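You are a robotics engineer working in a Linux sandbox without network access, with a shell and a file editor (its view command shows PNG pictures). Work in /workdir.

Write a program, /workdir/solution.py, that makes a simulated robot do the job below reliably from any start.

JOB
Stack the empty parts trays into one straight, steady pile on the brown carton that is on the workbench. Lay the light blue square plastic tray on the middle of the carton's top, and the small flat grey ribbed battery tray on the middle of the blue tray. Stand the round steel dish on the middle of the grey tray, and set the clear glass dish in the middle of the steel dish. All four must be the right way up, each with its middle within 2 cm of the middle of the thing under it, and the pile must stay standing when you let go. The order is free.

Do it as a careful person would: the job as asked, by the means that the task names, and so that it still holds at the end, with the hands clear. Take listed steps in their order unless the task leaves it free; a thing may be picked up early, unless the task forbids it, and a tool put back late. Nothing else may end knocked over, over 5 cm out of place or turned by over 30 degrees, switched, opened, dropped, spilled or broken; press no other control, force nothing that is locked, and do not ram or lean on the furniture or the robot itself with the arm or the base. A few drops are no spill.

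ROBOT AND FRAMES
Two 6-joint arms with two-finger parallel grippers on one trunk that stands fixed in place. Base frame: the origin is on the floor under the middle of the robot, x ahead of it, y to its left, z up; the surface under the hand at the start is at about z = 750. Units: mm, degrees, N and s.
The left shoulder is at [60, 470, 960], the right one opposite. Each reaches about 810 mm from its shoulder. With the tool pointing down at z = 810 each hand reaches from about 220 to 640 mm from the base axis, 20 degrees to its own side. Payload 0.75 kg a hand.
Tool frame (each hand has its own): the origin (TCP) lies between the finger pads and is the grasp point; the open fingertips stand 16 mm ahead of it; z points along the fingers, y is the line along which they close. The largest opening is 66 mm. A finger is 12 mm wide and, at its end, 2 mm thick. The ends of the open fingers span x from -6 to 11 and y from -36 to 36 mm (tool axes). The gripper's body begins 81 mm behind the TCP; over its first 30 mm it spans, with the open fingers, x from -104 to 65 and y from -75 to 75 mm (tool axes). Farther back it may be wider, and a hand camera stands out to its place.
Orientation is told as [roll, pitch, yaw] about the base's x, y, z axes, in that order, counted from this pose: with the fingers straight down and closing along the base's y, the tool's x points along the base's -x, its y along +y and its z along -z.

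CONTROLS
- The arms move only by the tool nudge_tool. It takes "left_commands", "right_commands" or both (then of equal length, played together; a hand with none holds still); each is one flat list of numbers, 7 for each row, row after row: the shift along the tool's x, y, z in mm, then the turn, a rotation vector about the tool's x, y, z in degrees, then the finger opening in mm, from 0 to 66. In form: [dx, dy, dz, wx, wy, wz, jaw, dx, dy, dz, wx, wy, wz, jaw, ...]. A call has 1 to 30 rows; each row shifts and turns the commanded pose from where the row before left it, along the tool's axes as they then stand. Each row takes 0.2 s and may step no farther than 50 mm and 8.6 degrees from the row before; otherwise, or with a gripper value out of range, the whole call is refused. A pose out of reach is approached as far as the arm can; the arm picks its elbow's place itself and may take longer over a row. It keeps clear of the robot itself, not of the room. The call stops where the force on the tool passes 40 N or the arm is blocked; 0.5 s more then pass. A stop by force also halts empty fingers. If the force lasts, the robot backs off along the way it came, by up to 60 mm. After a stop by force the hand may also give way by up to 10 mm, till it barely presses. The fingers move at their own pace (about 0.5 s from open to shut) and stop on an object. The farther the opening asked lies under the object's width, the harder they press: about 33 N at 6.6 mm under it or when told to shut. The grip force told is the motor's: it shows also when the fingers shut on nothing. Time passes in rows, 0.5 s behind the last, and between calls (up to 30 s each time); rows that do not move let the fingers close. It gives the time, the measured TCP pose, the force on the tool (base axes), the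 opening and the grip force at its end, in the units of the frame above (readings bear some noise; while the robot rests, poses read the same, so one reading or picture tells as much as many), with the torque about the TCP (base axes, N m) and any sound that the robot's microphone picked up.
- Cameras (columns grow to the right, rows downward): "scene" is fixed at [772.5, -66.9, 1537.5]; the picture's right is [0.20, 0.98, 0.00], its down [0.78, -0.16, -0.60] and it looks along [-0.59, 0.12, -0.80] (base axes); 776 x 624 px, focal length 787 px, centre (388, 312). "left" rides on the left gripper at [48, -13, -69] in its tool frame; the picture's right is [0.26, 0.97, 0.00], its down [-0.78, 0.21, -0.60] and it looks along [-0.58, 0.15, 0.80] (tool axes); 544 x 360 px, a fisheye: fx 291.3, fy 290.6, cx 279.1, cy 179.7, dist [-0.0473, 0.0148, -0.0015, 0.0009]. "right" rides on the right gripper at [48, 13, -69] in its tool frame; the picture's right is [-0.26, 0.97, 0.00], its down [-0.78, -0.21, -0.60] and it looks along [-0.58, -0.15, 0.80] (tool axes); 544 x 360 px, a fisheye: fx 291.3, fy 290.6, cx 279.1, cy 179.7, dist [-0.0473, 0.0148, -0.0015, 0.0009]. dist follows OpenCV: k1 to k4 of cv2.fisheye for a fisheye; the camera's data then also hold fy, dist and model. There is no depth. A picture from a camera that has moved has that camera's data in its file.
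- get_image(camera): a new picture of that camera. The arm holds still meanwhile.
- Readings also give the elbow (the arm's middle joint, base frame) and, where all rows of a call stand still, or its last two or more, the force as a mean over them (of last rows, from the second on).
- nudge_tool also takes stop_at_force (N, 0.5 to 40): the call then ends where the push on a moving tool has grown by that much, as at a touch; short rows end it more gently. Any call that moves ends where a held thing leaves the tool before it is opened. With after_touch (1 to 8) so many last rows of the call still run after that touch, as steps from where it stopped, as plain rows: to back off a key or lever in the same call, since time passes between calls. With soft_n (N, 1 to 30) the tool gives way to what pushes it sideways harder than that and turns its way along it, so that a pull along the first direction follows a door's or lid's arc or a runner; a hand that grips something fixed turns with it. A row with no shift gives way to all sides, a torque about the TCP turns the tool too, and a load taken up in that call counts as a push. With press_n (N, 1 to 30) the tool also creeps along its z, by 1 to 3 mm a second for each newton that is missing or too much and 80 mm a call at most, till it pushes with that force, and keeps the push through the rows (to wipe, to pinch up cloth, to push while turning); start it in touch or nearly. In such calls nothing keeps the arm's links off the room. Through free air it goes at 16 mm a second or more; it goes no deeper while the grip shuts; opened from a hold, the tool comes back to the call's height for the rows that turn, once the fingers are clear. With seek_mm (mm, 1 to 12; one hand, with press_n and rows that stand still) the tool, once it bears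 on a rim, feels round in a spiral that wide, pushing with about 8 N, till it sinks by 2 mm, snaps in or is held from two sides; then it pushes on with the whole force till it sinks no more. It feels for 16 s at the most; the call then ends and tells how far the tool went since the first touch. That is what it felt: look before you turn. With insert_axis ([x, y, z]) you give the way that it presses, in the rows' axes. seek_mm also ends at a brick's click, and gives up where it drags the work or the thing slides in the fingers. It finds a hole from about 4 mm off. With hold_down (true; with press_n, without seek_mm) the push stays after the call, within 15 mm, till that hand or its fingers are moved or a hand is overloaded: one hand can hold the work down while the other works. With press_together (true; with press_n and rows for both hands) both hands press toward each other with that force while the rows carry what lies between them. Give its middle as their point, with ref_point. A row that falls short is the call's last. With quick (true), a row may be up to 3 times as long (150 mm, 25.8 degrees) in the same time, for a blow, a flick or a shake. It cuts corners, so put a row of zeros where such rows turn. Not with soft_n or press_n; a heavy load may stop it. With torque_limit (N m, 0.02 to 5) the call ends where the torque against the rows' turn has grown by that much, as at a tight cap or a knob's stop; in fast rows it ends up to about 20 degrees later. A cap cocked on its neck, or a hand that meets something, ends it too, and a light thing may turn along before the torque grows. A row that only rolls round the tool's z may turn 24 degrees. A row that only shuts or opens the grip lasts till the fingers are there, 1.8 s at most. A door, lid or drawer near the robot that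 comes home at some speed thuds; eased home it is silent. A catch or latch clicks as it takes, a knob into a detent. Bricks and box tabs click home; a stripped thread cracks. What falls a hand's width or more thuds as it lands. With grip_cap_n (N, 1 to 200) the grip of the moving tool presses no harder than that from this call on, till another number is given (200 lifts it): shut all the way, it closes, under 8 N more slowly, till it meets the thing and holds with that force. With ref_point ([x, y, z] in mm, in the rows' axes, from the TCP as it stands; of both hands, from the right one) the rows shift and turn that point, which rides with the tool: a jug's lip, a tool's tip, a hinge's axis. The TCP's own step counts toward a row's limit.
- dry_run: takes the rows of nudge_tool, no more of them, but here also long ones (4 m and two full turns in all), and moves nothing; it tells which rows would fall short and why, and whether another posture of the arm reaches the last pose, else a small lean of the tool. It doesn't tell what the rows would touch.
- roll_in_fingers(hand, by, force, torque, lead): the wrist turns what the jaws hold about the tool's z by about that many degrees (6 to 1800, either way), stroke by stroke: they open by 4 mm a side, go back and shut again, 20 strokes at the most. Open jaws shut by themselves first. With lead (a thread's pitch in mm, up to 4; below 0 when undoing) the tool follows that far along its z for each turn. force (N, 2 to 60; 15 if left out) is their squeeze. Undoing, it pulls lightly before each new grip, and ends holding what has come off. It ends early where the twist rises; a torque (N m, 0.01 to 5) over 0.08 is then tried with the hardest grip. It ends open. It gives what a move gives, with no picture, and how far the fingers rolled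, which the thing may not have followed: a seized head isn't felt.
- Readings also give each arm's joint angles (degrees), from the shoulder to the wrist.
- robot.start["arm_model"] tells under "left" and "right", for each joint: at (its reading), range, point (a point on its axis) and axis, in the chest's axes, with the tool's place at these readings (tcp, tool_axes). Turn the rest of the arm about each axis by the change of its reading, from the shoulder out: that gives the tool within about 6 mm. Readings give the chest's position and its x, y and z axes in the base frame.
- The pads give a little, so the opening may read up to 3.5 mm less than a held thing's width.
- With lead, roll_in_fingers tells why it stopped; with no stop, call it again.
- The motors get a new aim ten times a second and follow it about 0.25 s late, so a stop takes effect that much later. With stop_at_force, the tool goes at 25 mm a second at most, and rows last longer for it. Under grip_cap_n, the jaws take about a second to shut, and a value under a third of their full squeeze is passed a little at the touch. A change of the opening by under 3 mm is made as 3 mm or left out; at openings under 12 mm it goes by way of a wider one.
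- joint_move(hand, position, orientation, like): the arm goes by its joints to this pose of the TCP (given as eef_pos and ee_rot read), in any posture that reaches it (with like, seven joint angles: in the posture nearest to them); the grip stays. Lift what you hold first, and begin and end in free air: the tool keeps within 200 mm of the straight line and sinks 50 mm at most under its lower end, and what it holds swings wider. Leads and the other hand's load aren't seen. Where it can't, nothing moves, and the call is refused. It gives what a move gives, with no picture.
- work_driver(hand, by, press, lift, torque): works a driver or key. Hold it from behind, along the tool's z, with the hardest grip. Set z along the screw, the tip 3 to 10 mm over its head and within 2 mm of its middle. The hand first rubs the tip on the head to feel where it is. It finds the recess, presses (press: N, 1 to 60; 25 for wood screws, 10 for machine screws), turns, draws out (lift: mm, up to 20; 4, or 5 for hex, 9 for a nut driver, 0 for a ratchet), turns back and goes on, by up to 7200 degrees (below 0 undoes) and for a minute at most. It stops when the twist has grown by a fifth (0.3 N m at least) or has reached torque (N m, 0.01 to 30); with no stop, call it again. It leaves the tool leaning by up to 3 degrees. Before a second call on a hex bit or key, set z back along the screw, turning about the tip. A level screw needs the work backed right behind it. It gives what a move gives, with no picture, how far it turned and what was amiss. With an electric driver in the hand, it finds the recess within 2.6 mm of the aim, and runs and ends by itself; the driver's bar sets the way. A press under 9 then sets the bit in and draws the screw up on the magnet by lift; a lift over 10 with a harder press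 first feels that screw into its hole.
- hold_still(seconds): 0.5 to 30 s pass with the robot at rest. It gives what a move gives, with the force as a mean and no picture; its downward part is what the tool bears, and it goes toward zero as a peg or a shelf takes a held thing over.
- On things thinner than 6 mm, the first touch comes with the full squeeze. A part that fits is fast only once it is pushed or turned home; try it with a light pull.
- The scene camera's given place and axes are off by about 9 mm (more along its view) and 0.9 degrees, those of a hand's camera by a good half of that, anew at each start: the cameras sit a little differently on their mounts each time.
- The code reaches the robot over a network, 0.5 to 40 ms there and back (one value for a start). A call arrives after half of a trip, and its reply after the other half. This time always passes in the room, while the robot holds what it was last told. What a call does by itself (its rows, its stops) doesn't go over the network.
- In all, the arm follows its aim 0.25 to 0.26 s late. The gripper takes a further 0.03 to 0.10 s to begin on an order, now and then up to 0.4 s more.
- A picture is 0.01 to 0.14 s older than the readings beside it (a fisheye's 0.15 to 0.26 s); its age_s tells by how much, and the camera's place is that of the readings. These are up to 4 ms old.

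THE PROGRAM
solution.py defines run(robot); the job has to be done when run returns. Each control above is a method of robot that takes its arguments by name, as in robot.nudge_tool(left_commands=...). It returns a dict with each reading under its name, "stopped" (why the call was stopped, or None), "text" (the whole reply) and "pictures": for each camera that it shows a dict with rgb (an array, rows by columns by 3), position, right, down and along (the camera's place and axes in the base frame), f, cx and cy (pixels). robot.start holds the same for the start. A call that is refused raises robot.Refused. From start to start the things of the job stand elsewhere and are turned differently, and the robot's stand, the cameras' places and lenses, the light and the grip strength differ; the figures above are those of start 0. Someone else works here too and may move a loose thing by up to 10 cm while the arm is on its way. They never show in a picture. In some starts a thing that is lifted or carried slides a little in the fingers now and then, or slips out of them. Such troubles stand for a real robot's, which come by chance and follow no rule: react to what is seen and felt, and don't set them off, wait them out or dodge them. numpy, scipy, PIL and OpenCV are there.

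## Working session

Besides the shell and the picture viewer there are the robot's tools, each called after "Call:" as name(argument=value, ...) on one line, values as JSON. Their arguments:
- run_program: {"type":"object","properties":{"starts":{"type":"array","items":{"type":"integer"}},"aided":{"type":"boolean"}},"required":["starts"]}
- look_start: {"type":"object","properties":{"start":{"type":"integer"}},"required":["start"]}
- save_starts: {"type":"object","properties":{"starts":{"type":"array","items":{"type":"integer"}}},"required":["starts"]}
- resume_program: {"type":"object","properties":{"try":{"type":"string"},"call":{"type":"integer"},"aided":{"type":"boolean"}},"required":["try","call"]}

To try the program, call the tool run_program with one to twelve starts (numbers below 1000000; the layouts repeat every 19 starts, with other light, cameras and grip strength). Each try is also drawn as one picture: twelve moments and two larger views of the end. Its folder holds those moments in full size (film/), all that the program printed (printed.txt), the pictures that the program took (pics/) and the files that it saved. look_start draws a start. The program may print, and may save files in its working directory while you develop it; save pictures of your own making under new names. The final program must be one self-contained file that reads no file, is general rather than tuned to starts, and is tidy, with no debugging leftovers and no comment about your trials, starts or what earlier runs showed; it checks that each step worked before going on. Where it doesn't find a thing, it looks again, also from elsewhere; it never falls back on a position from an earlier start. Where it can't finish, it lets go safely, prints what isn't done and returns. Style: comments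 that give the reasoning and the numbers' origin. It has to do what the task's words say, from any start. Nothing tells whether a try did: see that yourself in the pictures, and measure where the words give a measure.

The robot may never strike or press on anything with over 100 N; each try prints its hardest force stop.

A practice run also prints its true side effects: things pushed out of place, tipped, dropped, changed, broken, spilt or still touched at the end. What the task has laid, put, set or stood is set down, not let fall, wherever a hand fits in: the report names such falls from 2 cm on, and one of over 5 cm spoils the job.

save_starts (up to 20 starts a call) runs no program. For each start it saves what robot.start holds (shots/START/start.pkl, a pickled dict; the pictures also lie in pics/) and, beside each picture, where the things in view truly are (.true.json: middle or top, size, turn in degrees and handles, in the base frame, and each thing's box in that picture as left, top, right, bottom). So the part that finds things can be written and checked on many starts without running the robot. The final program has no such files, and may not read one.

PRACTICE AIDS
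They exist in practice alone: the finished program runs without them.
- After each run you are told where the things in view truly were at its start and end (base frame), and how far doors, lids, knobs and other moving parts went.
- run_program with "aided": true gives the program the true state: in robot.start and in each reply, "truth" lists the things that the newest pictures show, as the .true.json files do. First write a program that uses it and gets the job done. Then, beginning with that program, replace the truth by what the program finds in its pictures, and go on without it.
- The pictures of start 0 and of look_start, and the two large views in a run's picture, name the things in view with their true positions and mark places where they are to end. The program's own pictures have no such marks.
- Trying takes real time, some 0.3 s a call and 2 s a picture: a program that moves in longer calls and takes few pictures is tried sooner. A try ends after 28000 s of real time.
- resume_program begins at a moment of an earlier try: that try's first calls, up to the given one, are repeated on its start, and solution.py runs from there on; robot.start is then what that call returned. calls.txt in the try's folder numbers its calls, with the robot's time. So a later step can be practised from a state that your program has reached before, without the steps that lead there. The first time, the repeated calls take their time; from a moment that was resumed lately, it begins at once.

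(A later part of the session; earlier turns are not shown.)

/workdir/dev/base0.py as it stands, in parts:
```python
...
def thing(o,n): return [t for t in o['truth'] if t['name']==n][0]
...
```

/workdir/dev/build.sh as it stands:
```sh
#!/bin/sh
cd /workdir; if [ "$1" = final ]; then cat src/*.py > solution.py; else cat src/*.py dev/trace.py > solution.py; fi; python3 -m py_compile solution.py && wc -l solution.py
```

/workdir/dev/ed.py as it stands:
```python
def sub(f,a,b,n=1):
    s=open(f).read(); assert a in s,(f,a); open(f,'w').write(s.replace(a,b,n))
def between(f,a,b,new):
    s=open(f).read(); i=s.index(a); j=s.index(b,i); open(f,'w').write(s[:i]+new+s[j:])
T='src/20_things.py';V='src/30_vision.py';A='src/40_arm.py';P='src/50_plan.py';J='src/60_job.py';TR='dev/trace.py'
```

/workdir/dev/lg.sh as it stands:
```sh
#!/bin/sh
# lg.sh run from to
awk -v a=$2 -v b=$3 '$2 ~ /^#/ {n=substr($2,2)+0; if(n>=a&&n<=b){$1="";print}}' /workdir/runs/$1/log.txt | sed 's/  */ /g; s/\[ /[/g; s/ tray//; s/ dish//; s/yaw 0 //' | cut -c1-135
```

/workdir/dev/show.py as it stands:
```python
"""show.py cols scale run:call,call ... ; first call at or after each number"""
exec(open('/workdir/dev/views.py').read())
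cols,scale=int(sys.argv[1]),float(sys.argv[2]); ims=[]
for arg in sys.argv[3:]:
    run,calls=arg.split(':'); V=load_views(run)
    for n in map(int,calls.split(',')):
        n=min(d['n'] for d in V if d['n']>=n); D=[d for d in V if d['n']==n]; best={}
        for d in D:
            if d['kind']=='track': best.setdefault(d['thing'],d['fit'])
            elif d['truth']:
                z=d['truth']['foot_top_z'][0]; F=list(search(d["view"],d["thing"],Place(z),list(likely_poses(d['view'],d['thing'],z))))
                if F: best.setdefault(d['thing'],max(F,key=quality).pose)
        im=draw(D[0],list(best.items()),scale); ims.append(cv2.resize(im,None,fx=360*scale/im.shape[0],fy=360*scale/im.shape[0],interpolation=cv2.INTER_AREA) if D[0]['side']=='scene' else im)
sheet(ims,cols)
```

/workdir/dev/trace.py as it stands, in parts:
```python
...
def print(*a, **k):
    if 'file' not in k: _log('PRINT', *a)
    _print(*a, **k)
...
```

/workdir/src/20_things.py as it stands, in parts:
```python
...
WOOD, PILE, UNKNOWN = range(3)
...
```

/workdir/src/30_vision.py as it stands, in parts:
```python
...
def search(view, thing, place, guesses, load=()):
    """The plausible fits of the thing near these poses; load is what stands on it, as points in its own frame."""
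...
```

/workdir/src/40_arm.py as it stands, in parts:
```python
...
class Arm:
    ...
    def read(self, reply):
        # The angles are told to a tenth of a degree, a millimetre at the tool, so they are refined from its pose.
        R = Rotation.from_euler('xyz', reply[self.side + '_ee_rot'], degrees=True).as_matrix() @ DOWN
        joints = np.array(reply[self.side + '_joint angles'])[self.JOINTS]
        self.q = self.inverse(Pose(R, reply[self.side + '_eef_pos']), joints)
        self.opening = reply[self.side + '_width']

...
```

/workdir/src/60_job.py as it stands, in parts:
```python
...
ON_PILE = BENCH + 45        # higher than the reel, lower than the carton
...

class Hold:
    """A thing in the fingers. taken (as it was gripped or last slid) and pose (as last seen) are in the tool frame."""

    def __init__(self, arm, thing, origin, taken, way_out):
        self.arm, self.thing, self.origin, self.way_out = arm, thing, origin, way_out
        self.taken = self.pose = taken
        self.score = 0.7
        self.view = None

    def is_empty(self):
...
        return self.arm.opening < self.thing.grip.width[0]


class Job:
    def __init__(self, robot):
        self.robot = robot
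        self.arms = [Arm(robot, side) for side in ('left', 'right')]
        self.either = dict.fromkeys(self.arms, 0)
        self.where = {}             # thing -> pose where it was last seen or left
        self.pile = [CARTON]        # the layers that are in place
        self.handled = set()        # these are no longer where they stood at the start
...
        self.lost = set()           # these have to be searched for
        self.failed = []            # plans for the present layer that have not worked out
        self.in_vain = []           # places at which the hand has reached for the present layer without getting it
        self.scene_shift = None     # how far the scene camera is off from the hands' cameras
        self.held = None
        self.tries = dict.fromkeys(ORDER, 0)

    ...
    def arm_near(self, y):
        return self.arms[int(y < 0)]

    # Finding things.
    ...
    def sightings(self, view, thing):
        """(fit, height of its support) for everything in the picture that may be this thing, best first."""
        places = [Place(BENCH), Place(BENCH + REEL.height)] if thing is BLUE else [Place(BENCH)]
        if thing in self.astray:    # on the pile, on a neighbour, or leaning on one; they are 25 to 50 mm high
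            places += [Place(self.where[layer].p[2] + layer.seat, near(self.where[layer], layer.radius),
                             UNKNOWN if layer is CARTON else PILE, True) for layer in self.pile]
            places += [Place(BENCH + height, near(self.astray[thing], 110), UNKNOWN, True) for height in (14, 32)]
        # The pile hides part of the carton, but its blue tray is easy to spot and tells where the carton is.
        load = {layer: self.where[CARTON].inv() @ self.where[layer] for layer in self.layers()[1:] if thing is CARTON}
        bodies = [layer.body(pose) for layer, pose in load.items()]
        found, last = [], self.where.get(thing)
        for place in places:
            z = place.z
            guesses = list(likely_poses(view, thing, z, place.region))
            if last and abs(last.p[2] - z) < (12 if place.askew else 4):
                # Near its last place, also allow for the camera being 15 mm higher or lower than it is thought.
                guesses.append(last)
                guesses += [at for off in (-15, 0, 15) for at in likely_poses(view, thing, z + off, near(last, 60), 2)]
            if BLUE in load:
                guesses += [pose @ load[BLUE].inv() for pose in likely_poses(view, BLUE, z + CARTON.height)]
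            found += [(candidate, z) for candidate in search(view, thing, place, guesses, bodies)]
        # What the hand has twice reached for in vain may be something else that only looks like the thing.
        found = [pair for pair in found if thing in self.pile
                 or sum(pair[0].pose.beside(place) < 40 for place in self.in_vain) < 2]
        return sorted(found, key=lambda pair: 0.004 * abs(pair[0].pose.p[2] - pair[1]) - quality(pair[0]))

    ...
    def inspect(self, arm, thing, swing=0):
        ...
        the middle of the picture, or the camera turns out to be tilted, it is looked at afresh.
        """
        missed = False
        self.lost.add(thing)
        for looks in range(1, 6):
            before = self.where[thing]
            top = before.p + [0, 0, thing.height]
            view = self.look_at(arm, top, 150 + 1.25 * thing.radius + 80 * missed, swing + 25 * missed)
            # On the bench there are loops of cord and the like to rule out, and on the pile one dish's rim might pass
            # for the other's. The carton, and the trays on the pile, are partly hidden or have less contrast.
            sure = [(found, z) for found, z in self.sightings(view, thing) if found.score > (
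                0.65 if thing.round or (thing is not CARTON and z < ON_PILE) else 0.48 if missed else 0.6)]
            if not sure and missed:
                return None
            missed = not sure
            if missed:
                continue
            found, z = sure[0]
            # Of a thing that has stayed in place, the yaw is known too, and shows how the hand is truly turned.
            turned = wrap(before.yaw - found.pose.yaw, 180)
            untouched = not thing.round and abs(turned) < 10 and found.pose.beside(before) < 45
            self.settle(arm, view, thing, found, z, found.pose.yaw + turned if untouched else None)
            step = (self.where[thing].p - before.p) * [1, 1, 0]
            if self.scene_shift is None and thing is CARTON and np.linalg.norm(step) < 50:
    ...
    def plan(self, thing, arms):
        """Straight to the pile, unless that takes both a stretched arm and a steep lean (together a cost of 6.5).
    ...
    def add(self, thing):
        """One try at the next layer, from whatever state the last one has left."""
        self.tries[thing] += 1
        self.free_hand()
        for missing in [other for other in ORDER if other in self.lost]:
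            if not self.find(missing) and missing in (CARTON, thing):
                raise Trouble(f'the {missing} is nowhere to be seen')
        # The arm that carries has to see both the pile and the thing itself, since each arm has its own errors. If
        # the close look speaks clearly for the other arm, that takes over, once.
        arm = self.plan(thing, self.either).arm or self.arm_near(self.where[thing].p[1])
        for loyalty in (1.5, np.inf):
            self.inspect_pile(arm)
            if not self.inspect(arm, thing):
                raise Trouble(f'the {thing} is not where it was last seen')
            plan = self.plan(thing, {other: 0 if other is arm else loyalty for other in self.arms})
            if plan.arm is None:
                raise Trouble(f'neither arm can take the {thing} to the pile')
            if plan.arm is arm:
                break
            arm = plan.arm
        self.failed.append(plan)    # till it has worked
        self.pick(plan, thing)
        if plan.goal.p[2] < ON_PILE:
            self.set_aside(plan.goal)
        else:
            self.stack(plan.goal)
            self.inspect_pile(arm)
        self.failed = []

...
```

```bash
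cd /workdir; sh dev/lg.sh 038_start207 19 36; sh dev/lg.sh 038_start213 79 135 | grep -v "PILE\|inspect_pile\|sight carton\|track blue" | head -36; python3 dev/show.py 3 1 038_start207:25,27 038_start213:86,90,96,104
```

```text
 #19 PRINT INJECT drop blue on grey tray [377.3 -48.6 806. ]
 #20 jaw 26.8 26.8 0.0 bias [-0.8 -0.1 -0.2 2.2 0.4 1.1]
 #21 move [-0.2 2.2 -12. 1. 0.4 -0.1]
 #22 jaw 0 0.0 26.1 bias [-0.8 -0.1 -0.2 2.2 0.4 1.1]
 #22 PRINT Trouble: injected.
 #22 find
 #23 move [-4.2 -8.6 -1.4 -0.4 -1.5 -0.1]
 #24 sight blue 0.54 1.00 z782 err [-11.8 38. 25.2] yaw -79 tilt 16.0/6 | 0.53 1.00 z782 err [-11.1 46.4 29.2] yaw -81 tilt 13.3/6
 #26 sight blue 0.57 1.00 z750 err [0.7 -9.6 -4.4] yaw 1 tilt 7.7/6 | 0.56 0.81 z782 err [-19.8 -26.9 29.3] yaw -89 tilt 9.5/6
 #28 sight blue 0.51 1.00 z750 err [4.8 -13.5 -8.8] yaw 1 tilt 4.6/6 | 0.45 1.00 z782 err [-12. -10.9 18.8] yaw 85 tilt 31.8/6
 #30 sight blue 0.55 1.00 z750 err [0.5 -9.1 -5.1] tilt 8.4/6 | 0.41 1.00 z782 err [-21.1 -33.1 24.6] yaw -89 tilt 7.7/6
 #32 sight blue 0.48 1.00 z750 err [5.7 -11. -12.2] yaw 1 tilt 5.0/6 | 0.46 1.00 z782 err [-12.3 -12.6 15.7] yaw 86 tilt 27.5/6
 #34 sight blue 0.38 1.00 z800 err [369.1 -86.3 43.1] yaw -55 tilt 16.6/6 | 0.39 1.00 z800 err [360.8 -82.7 47.9] yaw -48 tilt 16.7/6
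 #36 sight blue 0.48 1.00 z782 err [380.2 -75.3 26.1] yaw -44 tilt 13.5/6 | 0.48 1.00 z800 err [366. -84.3 43.4] yaw -66 tilt 13.9/6
 #79 PRINT INJECT drop grey on carton [456. 65.6 820. ]
 #80 jaw 65.8 66.0 0.1 bias [-1.6 -0.4 -0.3 3.8 -2.8 0.6]
 #82 jaw 30 29.9 0.1 bias [-1.6 -0.4 -0.3 3.8 -2.8 0.6]
 #82 PRINT Trouble: injected.
 #82 find
 #84 sight grey 0.84 1.00 z764 err [11.9 26.8 16.4] yaw 4 tilt 6.7/0 | 0.84 1.00 z782 err [12.4 34.7 27.5] yaw 4 tilt 7.2/0
 #86 sight grey 0.63 0.69 z800 err [-66.8 40. 55.8] yaw 6 tilt 1.3/0 | 0.49 1.00 z750 err [191.4 -235.7 1.5] yaw -72 tilt 1.3/0
 #88 sight grey 0.60 1.00 z764 err [23.3 -2.2 3. ] yaw -0 tilt 14.4/0 | 0.56 1.00 z782 err [66.2 -7. 33.1] yaw 4 tilt 23.7/0
 #90 sight grey 0.48 1.00 z764 err [51.9 11.9 13.5] yaw -65 tilt 19.3/0 | 0.49 1.00 z764 err [60.2 5.3 8.9] yaw -71 tilt 16.5/0
 #92 sight grey 0.56 1.00 z782 err [55.6 -2.8 39.5] yaw 5 tilt 22.1/0 | 0.51 1.00 z782 err [67.1 -15.1 30.7] yaw 14 tilt 18.5/0
 #94 sight grey 0.45 1.00 z750 err [195.8 -226.7 5.9] yaw -67 tilt 6.8/0 | 0.46 1.00 z750 err [188.2 -221.8 11.1] yaw -68 tilt 6.5/0
 #94 PLAN grey left 1.1 lean 5 [483. -0. 63. -34.] [462. -5. 55. 62.] goal [386.7 128.1 808.5] -102
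 #98 sight grey 0.56 1.00 z782 err [65.1 -4.2 35.5] yaw 4 tilt 24.1/0 | 0.50 1.00 z750 err [190.1 -229.9 0.6] yaw -73 tilt 0.4/0
 #100 sight grey 0.50 1.00 z782 err [74.4 -21.8 29.3] yaw 12 tilt 12.9/0 | 0.47 1.00 z764 err [50.3 27.4 15.5] yaw -68 tilt 5.2/0
 #100 PLAN grey left 1.2 lean 5 [434. 4. 51. -41.] [459. -5. 55. 62.] goal [385.3 130. 808.5] -102
 #100 pick
 #103 track grey 0.23 0.85 s2 [4.2 -4.7 -1.9 -0.6 1.8 -0.9] err [-105.1 45.7 61.2] yaw 6 tilt 1.9/0 sp0.7
 #103 PRINT Trouble: the grey is no longer under the hand.
 #103 PLAN grey left 1.9 lean 5 [434. 4. 51. -41.] [459. -5. 55. 62.] goal [385.3 130. 808.5] -102
 #108 sight grey 0.55 1.00 z782 err [58.3 -0.5 33. ] yaw 5 tilt 20.4/0 | 0.52 1.00 z782 err [66.2 -10.5 27.2] yaw 15 tilt 18.0/0
 #110 sight grey 0.51 1.00 z800 err [-37. 19.3 47.1] yaw -89 tilt 32.8/0 | 0.50 1.00 z782 err [72.7 -18.7 26.4] yaw 10 tilt 12.1/0
 #112 sight grey 0.56 1.00 z782 err [66.8 -6.8 33.1] yaw 5 tilt 25.1/0 | 0.58 1.00 z764 err [20.6 1. 1.1] tilt 9.5/0
 #114 sight grey 0.47 1.00 z782 err [76.3 -22.1 27.5] yaw 12 tilt 13.8/0 | 0.48 1.00 z800 err [-70.8 43.3 62.2] yaw 7 tilt 1.7/0
 #114 PLAN grey left 1.9 lean 5 [465. 4. 55. -37.] [457. -5. 55. 62.] goal [384.4 132.1 808.5] -102
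 #114 pick
 #117 track grey 0.29 0.84 s3 [5.9 -9.9 0.8 0.2 -0.6 -0.6] err [-65. 33.5 63. ] yaw 6 tilt 0.6/0 sp1.4
 #117 PRINT Trouble: the grey is no longer under the hand.
 #117 PLAN grey left 2.3 lean 5 [514. -3. 70. 150.] [457. -5. 55. 62.] goal [384.4 132.1 808.5] 78
 #118 move [-0.2 -0.1 -2.9 0.3 0.3 0. ]
 #122 sight grey 0.53 1.00 z782 err [63.9 -1.3 33.5] yaw 5 tilt 23.1/0 | 0.50 1.00 z782 err [68.2 -9.6 30.2] yaw 16 tilt 19.3/0
 #124 sight grey 0.52 1.00 z800 err [-37.6 21.2 48.5] yaw -88 tilt 35.7/0 | 0.50 1.00 z782 err [77.8 -20.4 25.1] yaw 12 tilt 13.1/0
 #125 PLAN grey left 13.3 lean 35 [576. -44. 97. 74.] [510. -45. 48. 95.] goal [290. -60. 750.] 60
 #125 pick
 #128 track grey 0.18 0.93 s3 [4.7 -4.6 -3.1 1.4 0.3 3.1] err [-32.9 16.6 45.4] yaw -85 tilt 36.2/0 sp1.5
 #128 PRINT Trouble: the grey is no longer under the hand.
 #129 PLAN grey left 14.0 lean 35 [576. -44. 97. 74.] [510. -45. 48. 95.] goal [290. -60. 750.] 60
```

View /tmp/m.png

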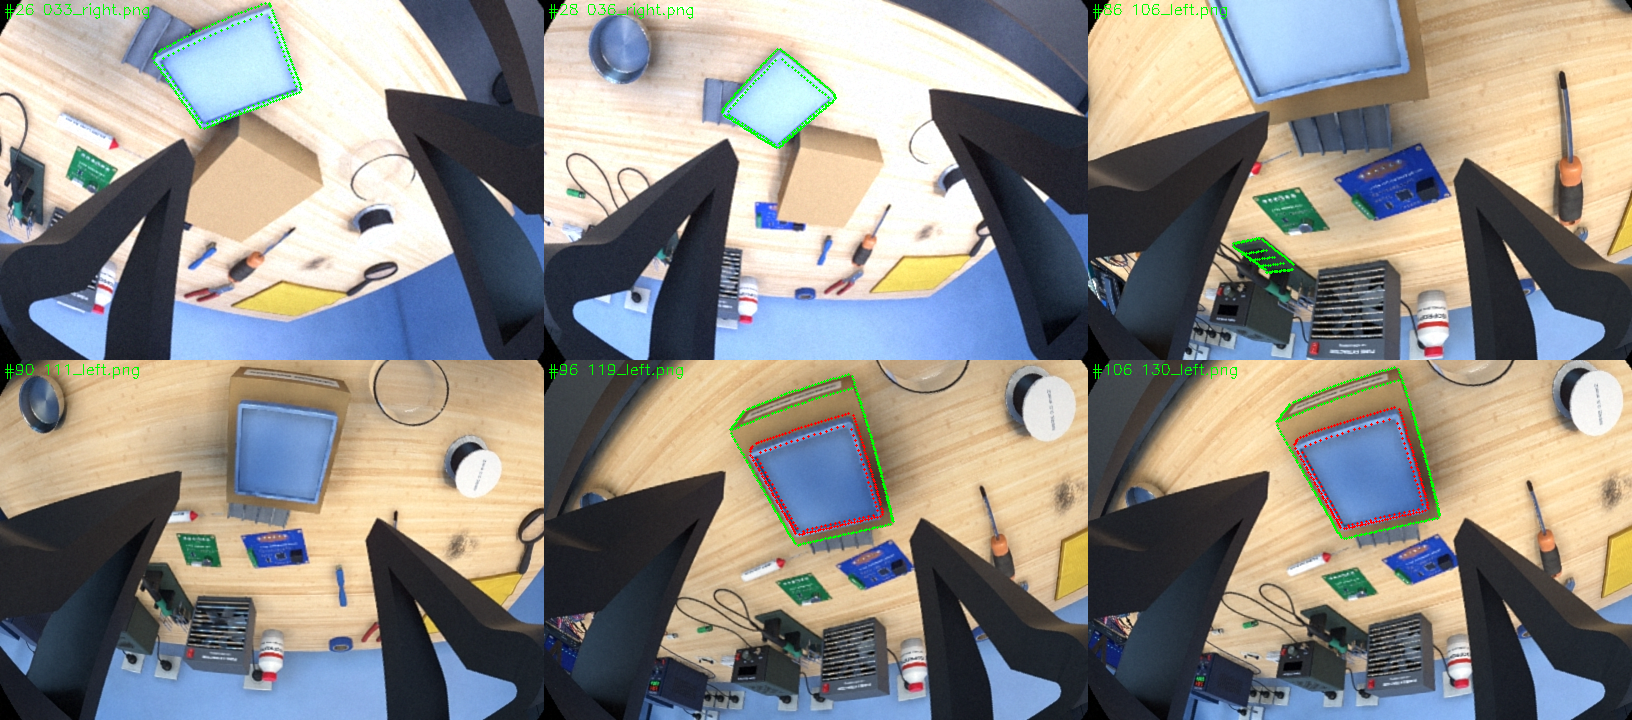

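```bash
cd /workdir; python3 - <<'E'
exec(open('dev/ed.py').read())
sub(J,"UNKNOWN if layer is CARTON else PILE, True)","WOOD if layer is CARTON else PILE, True)")
between(J,"            # On the bench there are loops of cord","            if not sure and missed:","""            sure = [(found, z) for found, z in self.sightings(view, thing) if convinces(thing, found, z, missed)]
""")
sub(J,"""            if not sure and missed:
                return None
""","""            if not sure and missed:
                self.doubt[arm] += 0.7
                return None
""")
sub(J,'''class Hold:''','''def convinces(thing, found, z, second_look):
    """Whether a fit in a close view, on a support of height z, is surely the thing.

    The carton, and a tray that lies flat on the pile, are partly hidden or have little contrast. For all else the
    bar is higher, since a loop of cord, a circuit board or the other dish's rim can score 0.6.
    """
    if thing is CARTON or (not thing.round and z > ON_PILE and found.pose.tilt < 10):
        return found.score > (0.48 if second_look else 0.6)
    return found.score > 0.65


class Hold:''')
sub(J,"""        self.either = dict.fromkeys(self.arms, 0)
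""","""        self.either = dict.fromkeys(self.arms, 0)
        self.doubt = dict(self.either)  # a cost on each arm for the times that its camera has missed the present layer
""")
sub(J,"""        return self.arms[int(y < 0)]
""","""        return min(self.arms, key=lambda arm: self.doubt[arm] - arm.sign * y / 150)
""")
sub(J,"arm = self.plan(thing, self.either).arm or","arm = self.plan(thing, self.doubt).arm or")
sub(J,"""            plan = self.plan(thing, {other: 0 if other is arm else loyalty for other in self.arms})
""","""            plan = self.plan(thing, {other: 0 if other is arm else loyalty + self.doubt[other] for other in self.arms})
""")
sub(J,"""        self.failed = []

    def attempt""","""        self.failed, self.doubt = [], dict(self.either)

    def attempt""")
E
grep -n "arm_near\|doubt" src/60_job.py | cut -c1-140
```

```text
39:        self.doubt = dict(self.either)  # a cost on each arm for the times that its camera has missed the present layer
101:    def arm_near(self, y):
102:        return min(self.arms, key=lambda arm: self.doubt[arm] - arm.sign * y / 150)
154:        """Notes roughly where the thing is; False unless the picture leaves little doubt."""
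167:                yield self.look_at(self.arm_near(y), (x, y, BENCH), 320)
177:                    if self.inspect(self.arm_near(found.pose.p[1]), thing):
206:                self.doubt[arm] += 0.7
560:        arm = self.plan(thing, self.doubt).arm or self.arm_near(self.where[thing].p[1])
565:            plan = self.plan(thing, {other: 0 if other is arm else loyalty + self.doubt[other] for other in self.arms})
578:        self.failed, self.doubt = [], dict(self.either)
```

```bash
cd /workdir; python3 - <<'E'
import glob,re,collections,numpy as np
d=collections.defaultdict(list)
for f in sorted(glob.glob('runs/0[23]*/log.txt')):
    L=open(f).read().splitlines(); seen=set()
    for i,l in enumerate(L):
        if l.split()[2:3]==['pick']:
            m=None
            for k in range(i-1,max(i-5,0),-1):
                m=re.search(r'sight (\w+) \w+ ([\d.]+) [\d.]+ z(\d+)',L[k])
                if m: break
            if m and m[1] not in seen:
                seen.add(m[1]); d[m[1]].append((float(m[2]),f[5:17]))
for k,v in d.items():
    v.sort(); print(k,len(v),np.percentile([x[0] for x in v],[10,50]),v[:7])
E
```

```text
blue 48 [0.797 0.83 ] [(0.78, '030_start250'), (0.79, '025_start228'), (0.79, '030_start269'), (0.79, '030_start290'), (0.79, '032_start220'), (0.8, '025_start118'), (0.8, '030_start281')]
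grey 45 [0.784 0.83 ] [(0.77, '025_start118'), (0.77, '035_start213'), (0.77, '036_start213'), (0.78, '030_start212'), (0.78, '037_start212'), (0.79, '035_start205'), (0.79, '038_start213')]
steel 38 [0.817 0.85 ] [(0.78, '031_start272'), (0.8, '035_start216'), (0.8, '036_start216'), (0.81, '030_start212'), (0.82, '025_start207'), (0.82, '030_start281'), (0.82, '030_start282')]
glass 37 [0.766 0.81 ] [(0.74, '030_start250'), (0.74, '033_start208'), (0.74, '037_start208'), (0.76, '030_start269'), (0.77, '030_start281'), (0.78, '025_start118'), (0.78, '030_start282')]
```

```bash
cd /workdir; python3 - <<'E'
exec(open('dev/ed.py').read())
sub(J,"                self.doubt[arm] += 0.7\n","")
sub(J,"        self.doubt = dict(self.either)  # a cost on each arm for the times that its camera has missed the present layer\n","")
sub(J,"return min(self.arms, key=lambda arm: self.doubt[arm] - arm.sign * y / 150)","return self.arms[int(y < 0)]")
sub(J,"self.plan(thing, self.doubt).arm","self.plan(thing, self.either).arm")
sub(J,"loyalty + self.doubt[other] for","loyalty for")
sub(J,"self.failed, self.doubt = [], dict(self.either)","self.failed = []")
E
sh dev/build.sh final; awk 'length>120' solution.py; python3 -m pyflakes solution.py 2>/dev/null; sed -n '/^# The job/,/^    # Planning/p' solution.py | sed -n 1,150p
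```

```text
1440 solution.py
# The job

TRIES = 10                  # for each layer: room for several mishaps, a search, and a detour over a free spot
ON_PILE = BENCH + 45        # higher than the reel, lower than the carton
PINCH = level(3.5, 0, 12)   # where the pads bear, in the tool frame; a held thing slides and turns about this


def convinces(thing, found, z, second_look):
    """Whether a fit in a close view, on a support of height z, is surely the thing.

    The carton, and a tray that lies flat on the pile, are partly hidden or have little contrast. For all else the
    bar is higher, since a loop of cord, a circuit board or the other dish's rim can score 0.6.
    """
    if thing is CARTON or (not thing.round and z > ON_PILE and found.pose.tilt < 10):
        return found.score > (0.48 if second_look else 0.6)
    return found.score > 0.65


class Hold:
    """A thing in the fingers. taken (as it was gripped or last slid) and pose (as last seen) are in the tool frame."""

    def __init__(self, arm, thing, origin, taken, way_out):
        self.arm, self.thing, self.origin, self.way_out = arm, thing, origin, way_out
        self.taken = self.pose = taken
        self.score = 0.7
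        self.view = None

    def is_empty(self):
        """Whether the jaws have run on, because the thing has slipped out."""
        return self.arm.opening < self.thing.grip.width[0]


class Job:
    def __init__(self, robot):
        self.robot = robot
        self.arms = [Arm(robot, side) for side in ('left', 'right')]
        self.either = dict.fromkeys(self.arms, 0)
        self.where = {}             # thing -> pose where it was last seen or left
        self.pile = [CARTON]        # the layers that are in place
        self.handled = set()        # these are no longer where they stood at the start
        self.astray = {}            # thing -> where it slipped out or was left on the pile; it may lie askew near there
        self.lost = set()           # these have to be searched for
        self.failed = []            # plans for the present layer that have not worked out
        self.in_vain = []           # places at which the hand has reached for the present layer without getting it
        self.scene_shift = None     # how far the scene camera is off from the hands' cameras
        self.held = None
        self.tries = dict.fromkeys(ORDER, 0)

    def layers(self):
        """The pile, and whatever lies on it or leans against it that has yet to be put right."""
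        def on_pile(thing):
            pose = self.where[thing]
            return pose.p[2] > ON_PILE or (pose.tilt > 3 and self.touches_carton(thing, pose))

        loose = [thing for thing in ORDER[len(self.pile):] if not (self.held and thing is self.held.thing)]
        return self.pile + [thing for thing in loose if thing in self.where and on_pile(thing)]

    def touches_carton(self, thing, pose):
        return CARTON.gap(self.where[CARTON], thing.body(pose)).min() < 5

    # Moving about.

    def skyline(self):
        """The highest top on the bench; at least that of the blue tray on its reel, seen or not."""
        tops = [thing.body(pose)[:, 2].max() for thing, pose in self.where.items()
                if not (self.held and thing is self.held.thing)]
        return max([BENCH + REEL.height + BLUE.height] + tops)

    def travel(self, arm, pose, jaw=None):
        """Up, across and down, 30 mm over everything: the arm may sag by 10 mm and what it holds may droop."""
        hang = arm.tool.p[2] - self.held.thing.body(arm.tool @ self.held.pose)[:, 2].min() if self.held else 20
        height = max(self.skyline() + hang + 30, min(arm.tool.p[2], pose.p[2]))
        speed = 110 if self.held else 200
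        if arm.tool.beside(pose) > 25 or np.abs(pose.minus(arm.tool)[3:]).max() > 15:
            if arm.tool.p[2] < height - 5:
                arm.move(arm.tool.raised(height - arm.tool.p[2]), speed=80, within=8)
            if pose.p[2] < height - 5:
                arm.move(pose.raised(height - pose.p[2]), jaw, speed)
                speed = 80
        arm.move(pose, jaw, speed)

    def park(self, arm):
        """To its own side, out of the way of the other arm and of the scene camera.

        A camera that stands beside the bench looks right across that place, so on its side the arm swings outward.
        """
        pose = Pose(DOWN, [310, 400 * arm.sign, 960])
        x, y, _ = self.robot.start['pictures']['scene']['position']
        if arm.shoulder[0] < x < 700 and y * arm.sign > 450:
            pose = Pose(turn([0, 0, 50 * arm.sign]) @ DOWN, [190, 640 * arm.sign, 980])
        if arm.tool.beside(pose) > 30 and not (self.held and self.held.arm is arm):
            self.travel(arm, pose, 66)

    def look_at(self, arm, point, distance, swing=0):
        self.park(next(other for other in self.arms if other is not arm))
        self.travel(arm, look_pose(arm, np.array(point, float), distance, swing), 66)
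        return arm.look()

    def arm_near(self, y):
        return self.arms[int(y < 0)]

    # Finding things.

    def scene(self):
        picture = self.robot.get_image(camera='scene')['pictures']['scene']
        view = View(picture, camera_of(picture).moved((0, 0, 0) if self.scene_shift is None else self.scene_shift))
        view.wood = view.bench_tint()
        return view

    def sightings(self, view, thing):
        """(fit, height of its support) for everything in the picture that may be this thing, best first."""
        places = [Place(BENCH), Place(BENCH + REEL.height)] if thing is BLUE else [Place(BENCH)]
        if thing in self.astray:    # on the pile, on a neighbour, or leaning on one; they are 25 to 50 mm high
            places += [Place(self.where[layer].p[2] + layer.seat, near(self.where[layer], layer.radius),
                             WOOD if layer is CARTON else PILE, True) for layer in self.pile]
            places += [Place(BENCH + height, near(self.astray[thing], 110), UNKNOWN, True) for height in (14, 32)]
        # The pile hides part of the carton, but its blue tray is easy to spot and tells where the carton is.
        load = {layer: self.where[CARTON].inv() @ self.where[layer] for layer in self.layers()[1:] if thing is CARTON}
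        bodies = [layer.body(pose) for layer, pose in load.items()]
        found, last = [], self.where.get(thing)
        for place in places:
            z = place.z
            guesses = list(likely_poses(view, thing, z, place.region))
            if last and abs(last.p[2] - z) < (12 if place.askew else 4):
                # Near its last place, also allow for the camera being 15 mm higher or lower than it is thought.
                guesses.append(last)
                guesses += [at for off in (-15, 0, 15) for at in likely_poses(view, thing, z + off, near(last, 60), 2)]
            if BLUE in load:
                guesses += [pose @ load[BLUE].inv() for pose in likely_poses(view, BLUE, z + CARTON.height)]
            found += [(candidate, z) for candidate in search(view, thing, place, guesses, bodies)]
        # What the hand has twice reached for in vain may be something else that only looks like the thing.
        found = [pair for pair in found if thing in self.pile
                 or sum(pair[0].pose.beside(place) < 40 for place in self.in_vain) < 2]
        return sorted(found, key=lambda pair: 0.004 * abs(pair[0].pose.p[2] - pair[1]) - quality(pair[0]))

    def note(self, thing, pose):
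        """Keeps the pose; of the yaws that look alike it takes the one nearest to the yaw so far."""
        before = self.where.get(thing, pose)
        turned = before.yaw - pose.yaw
        pose = pose @ level(0, 0, 0, wrap(turned) - (0 if thing.round else wrap(turned, 180)))
        if thing is CARTON:
            self.shift_pile(pose @ before.inv())
        if thing is BLUE and thing not in self.handled and pose.p[2] > BENCH + 30:
            self.where[REEL] = level(*pose.p[:2], BENCH)
        self.where[thing] = pose

    def shift_pile(self, shift, lowest=0):
        for layer in self.where.keys() & self.layers()[lowest:]:
            self.where[layer] = shift @ self.where[layer]
```

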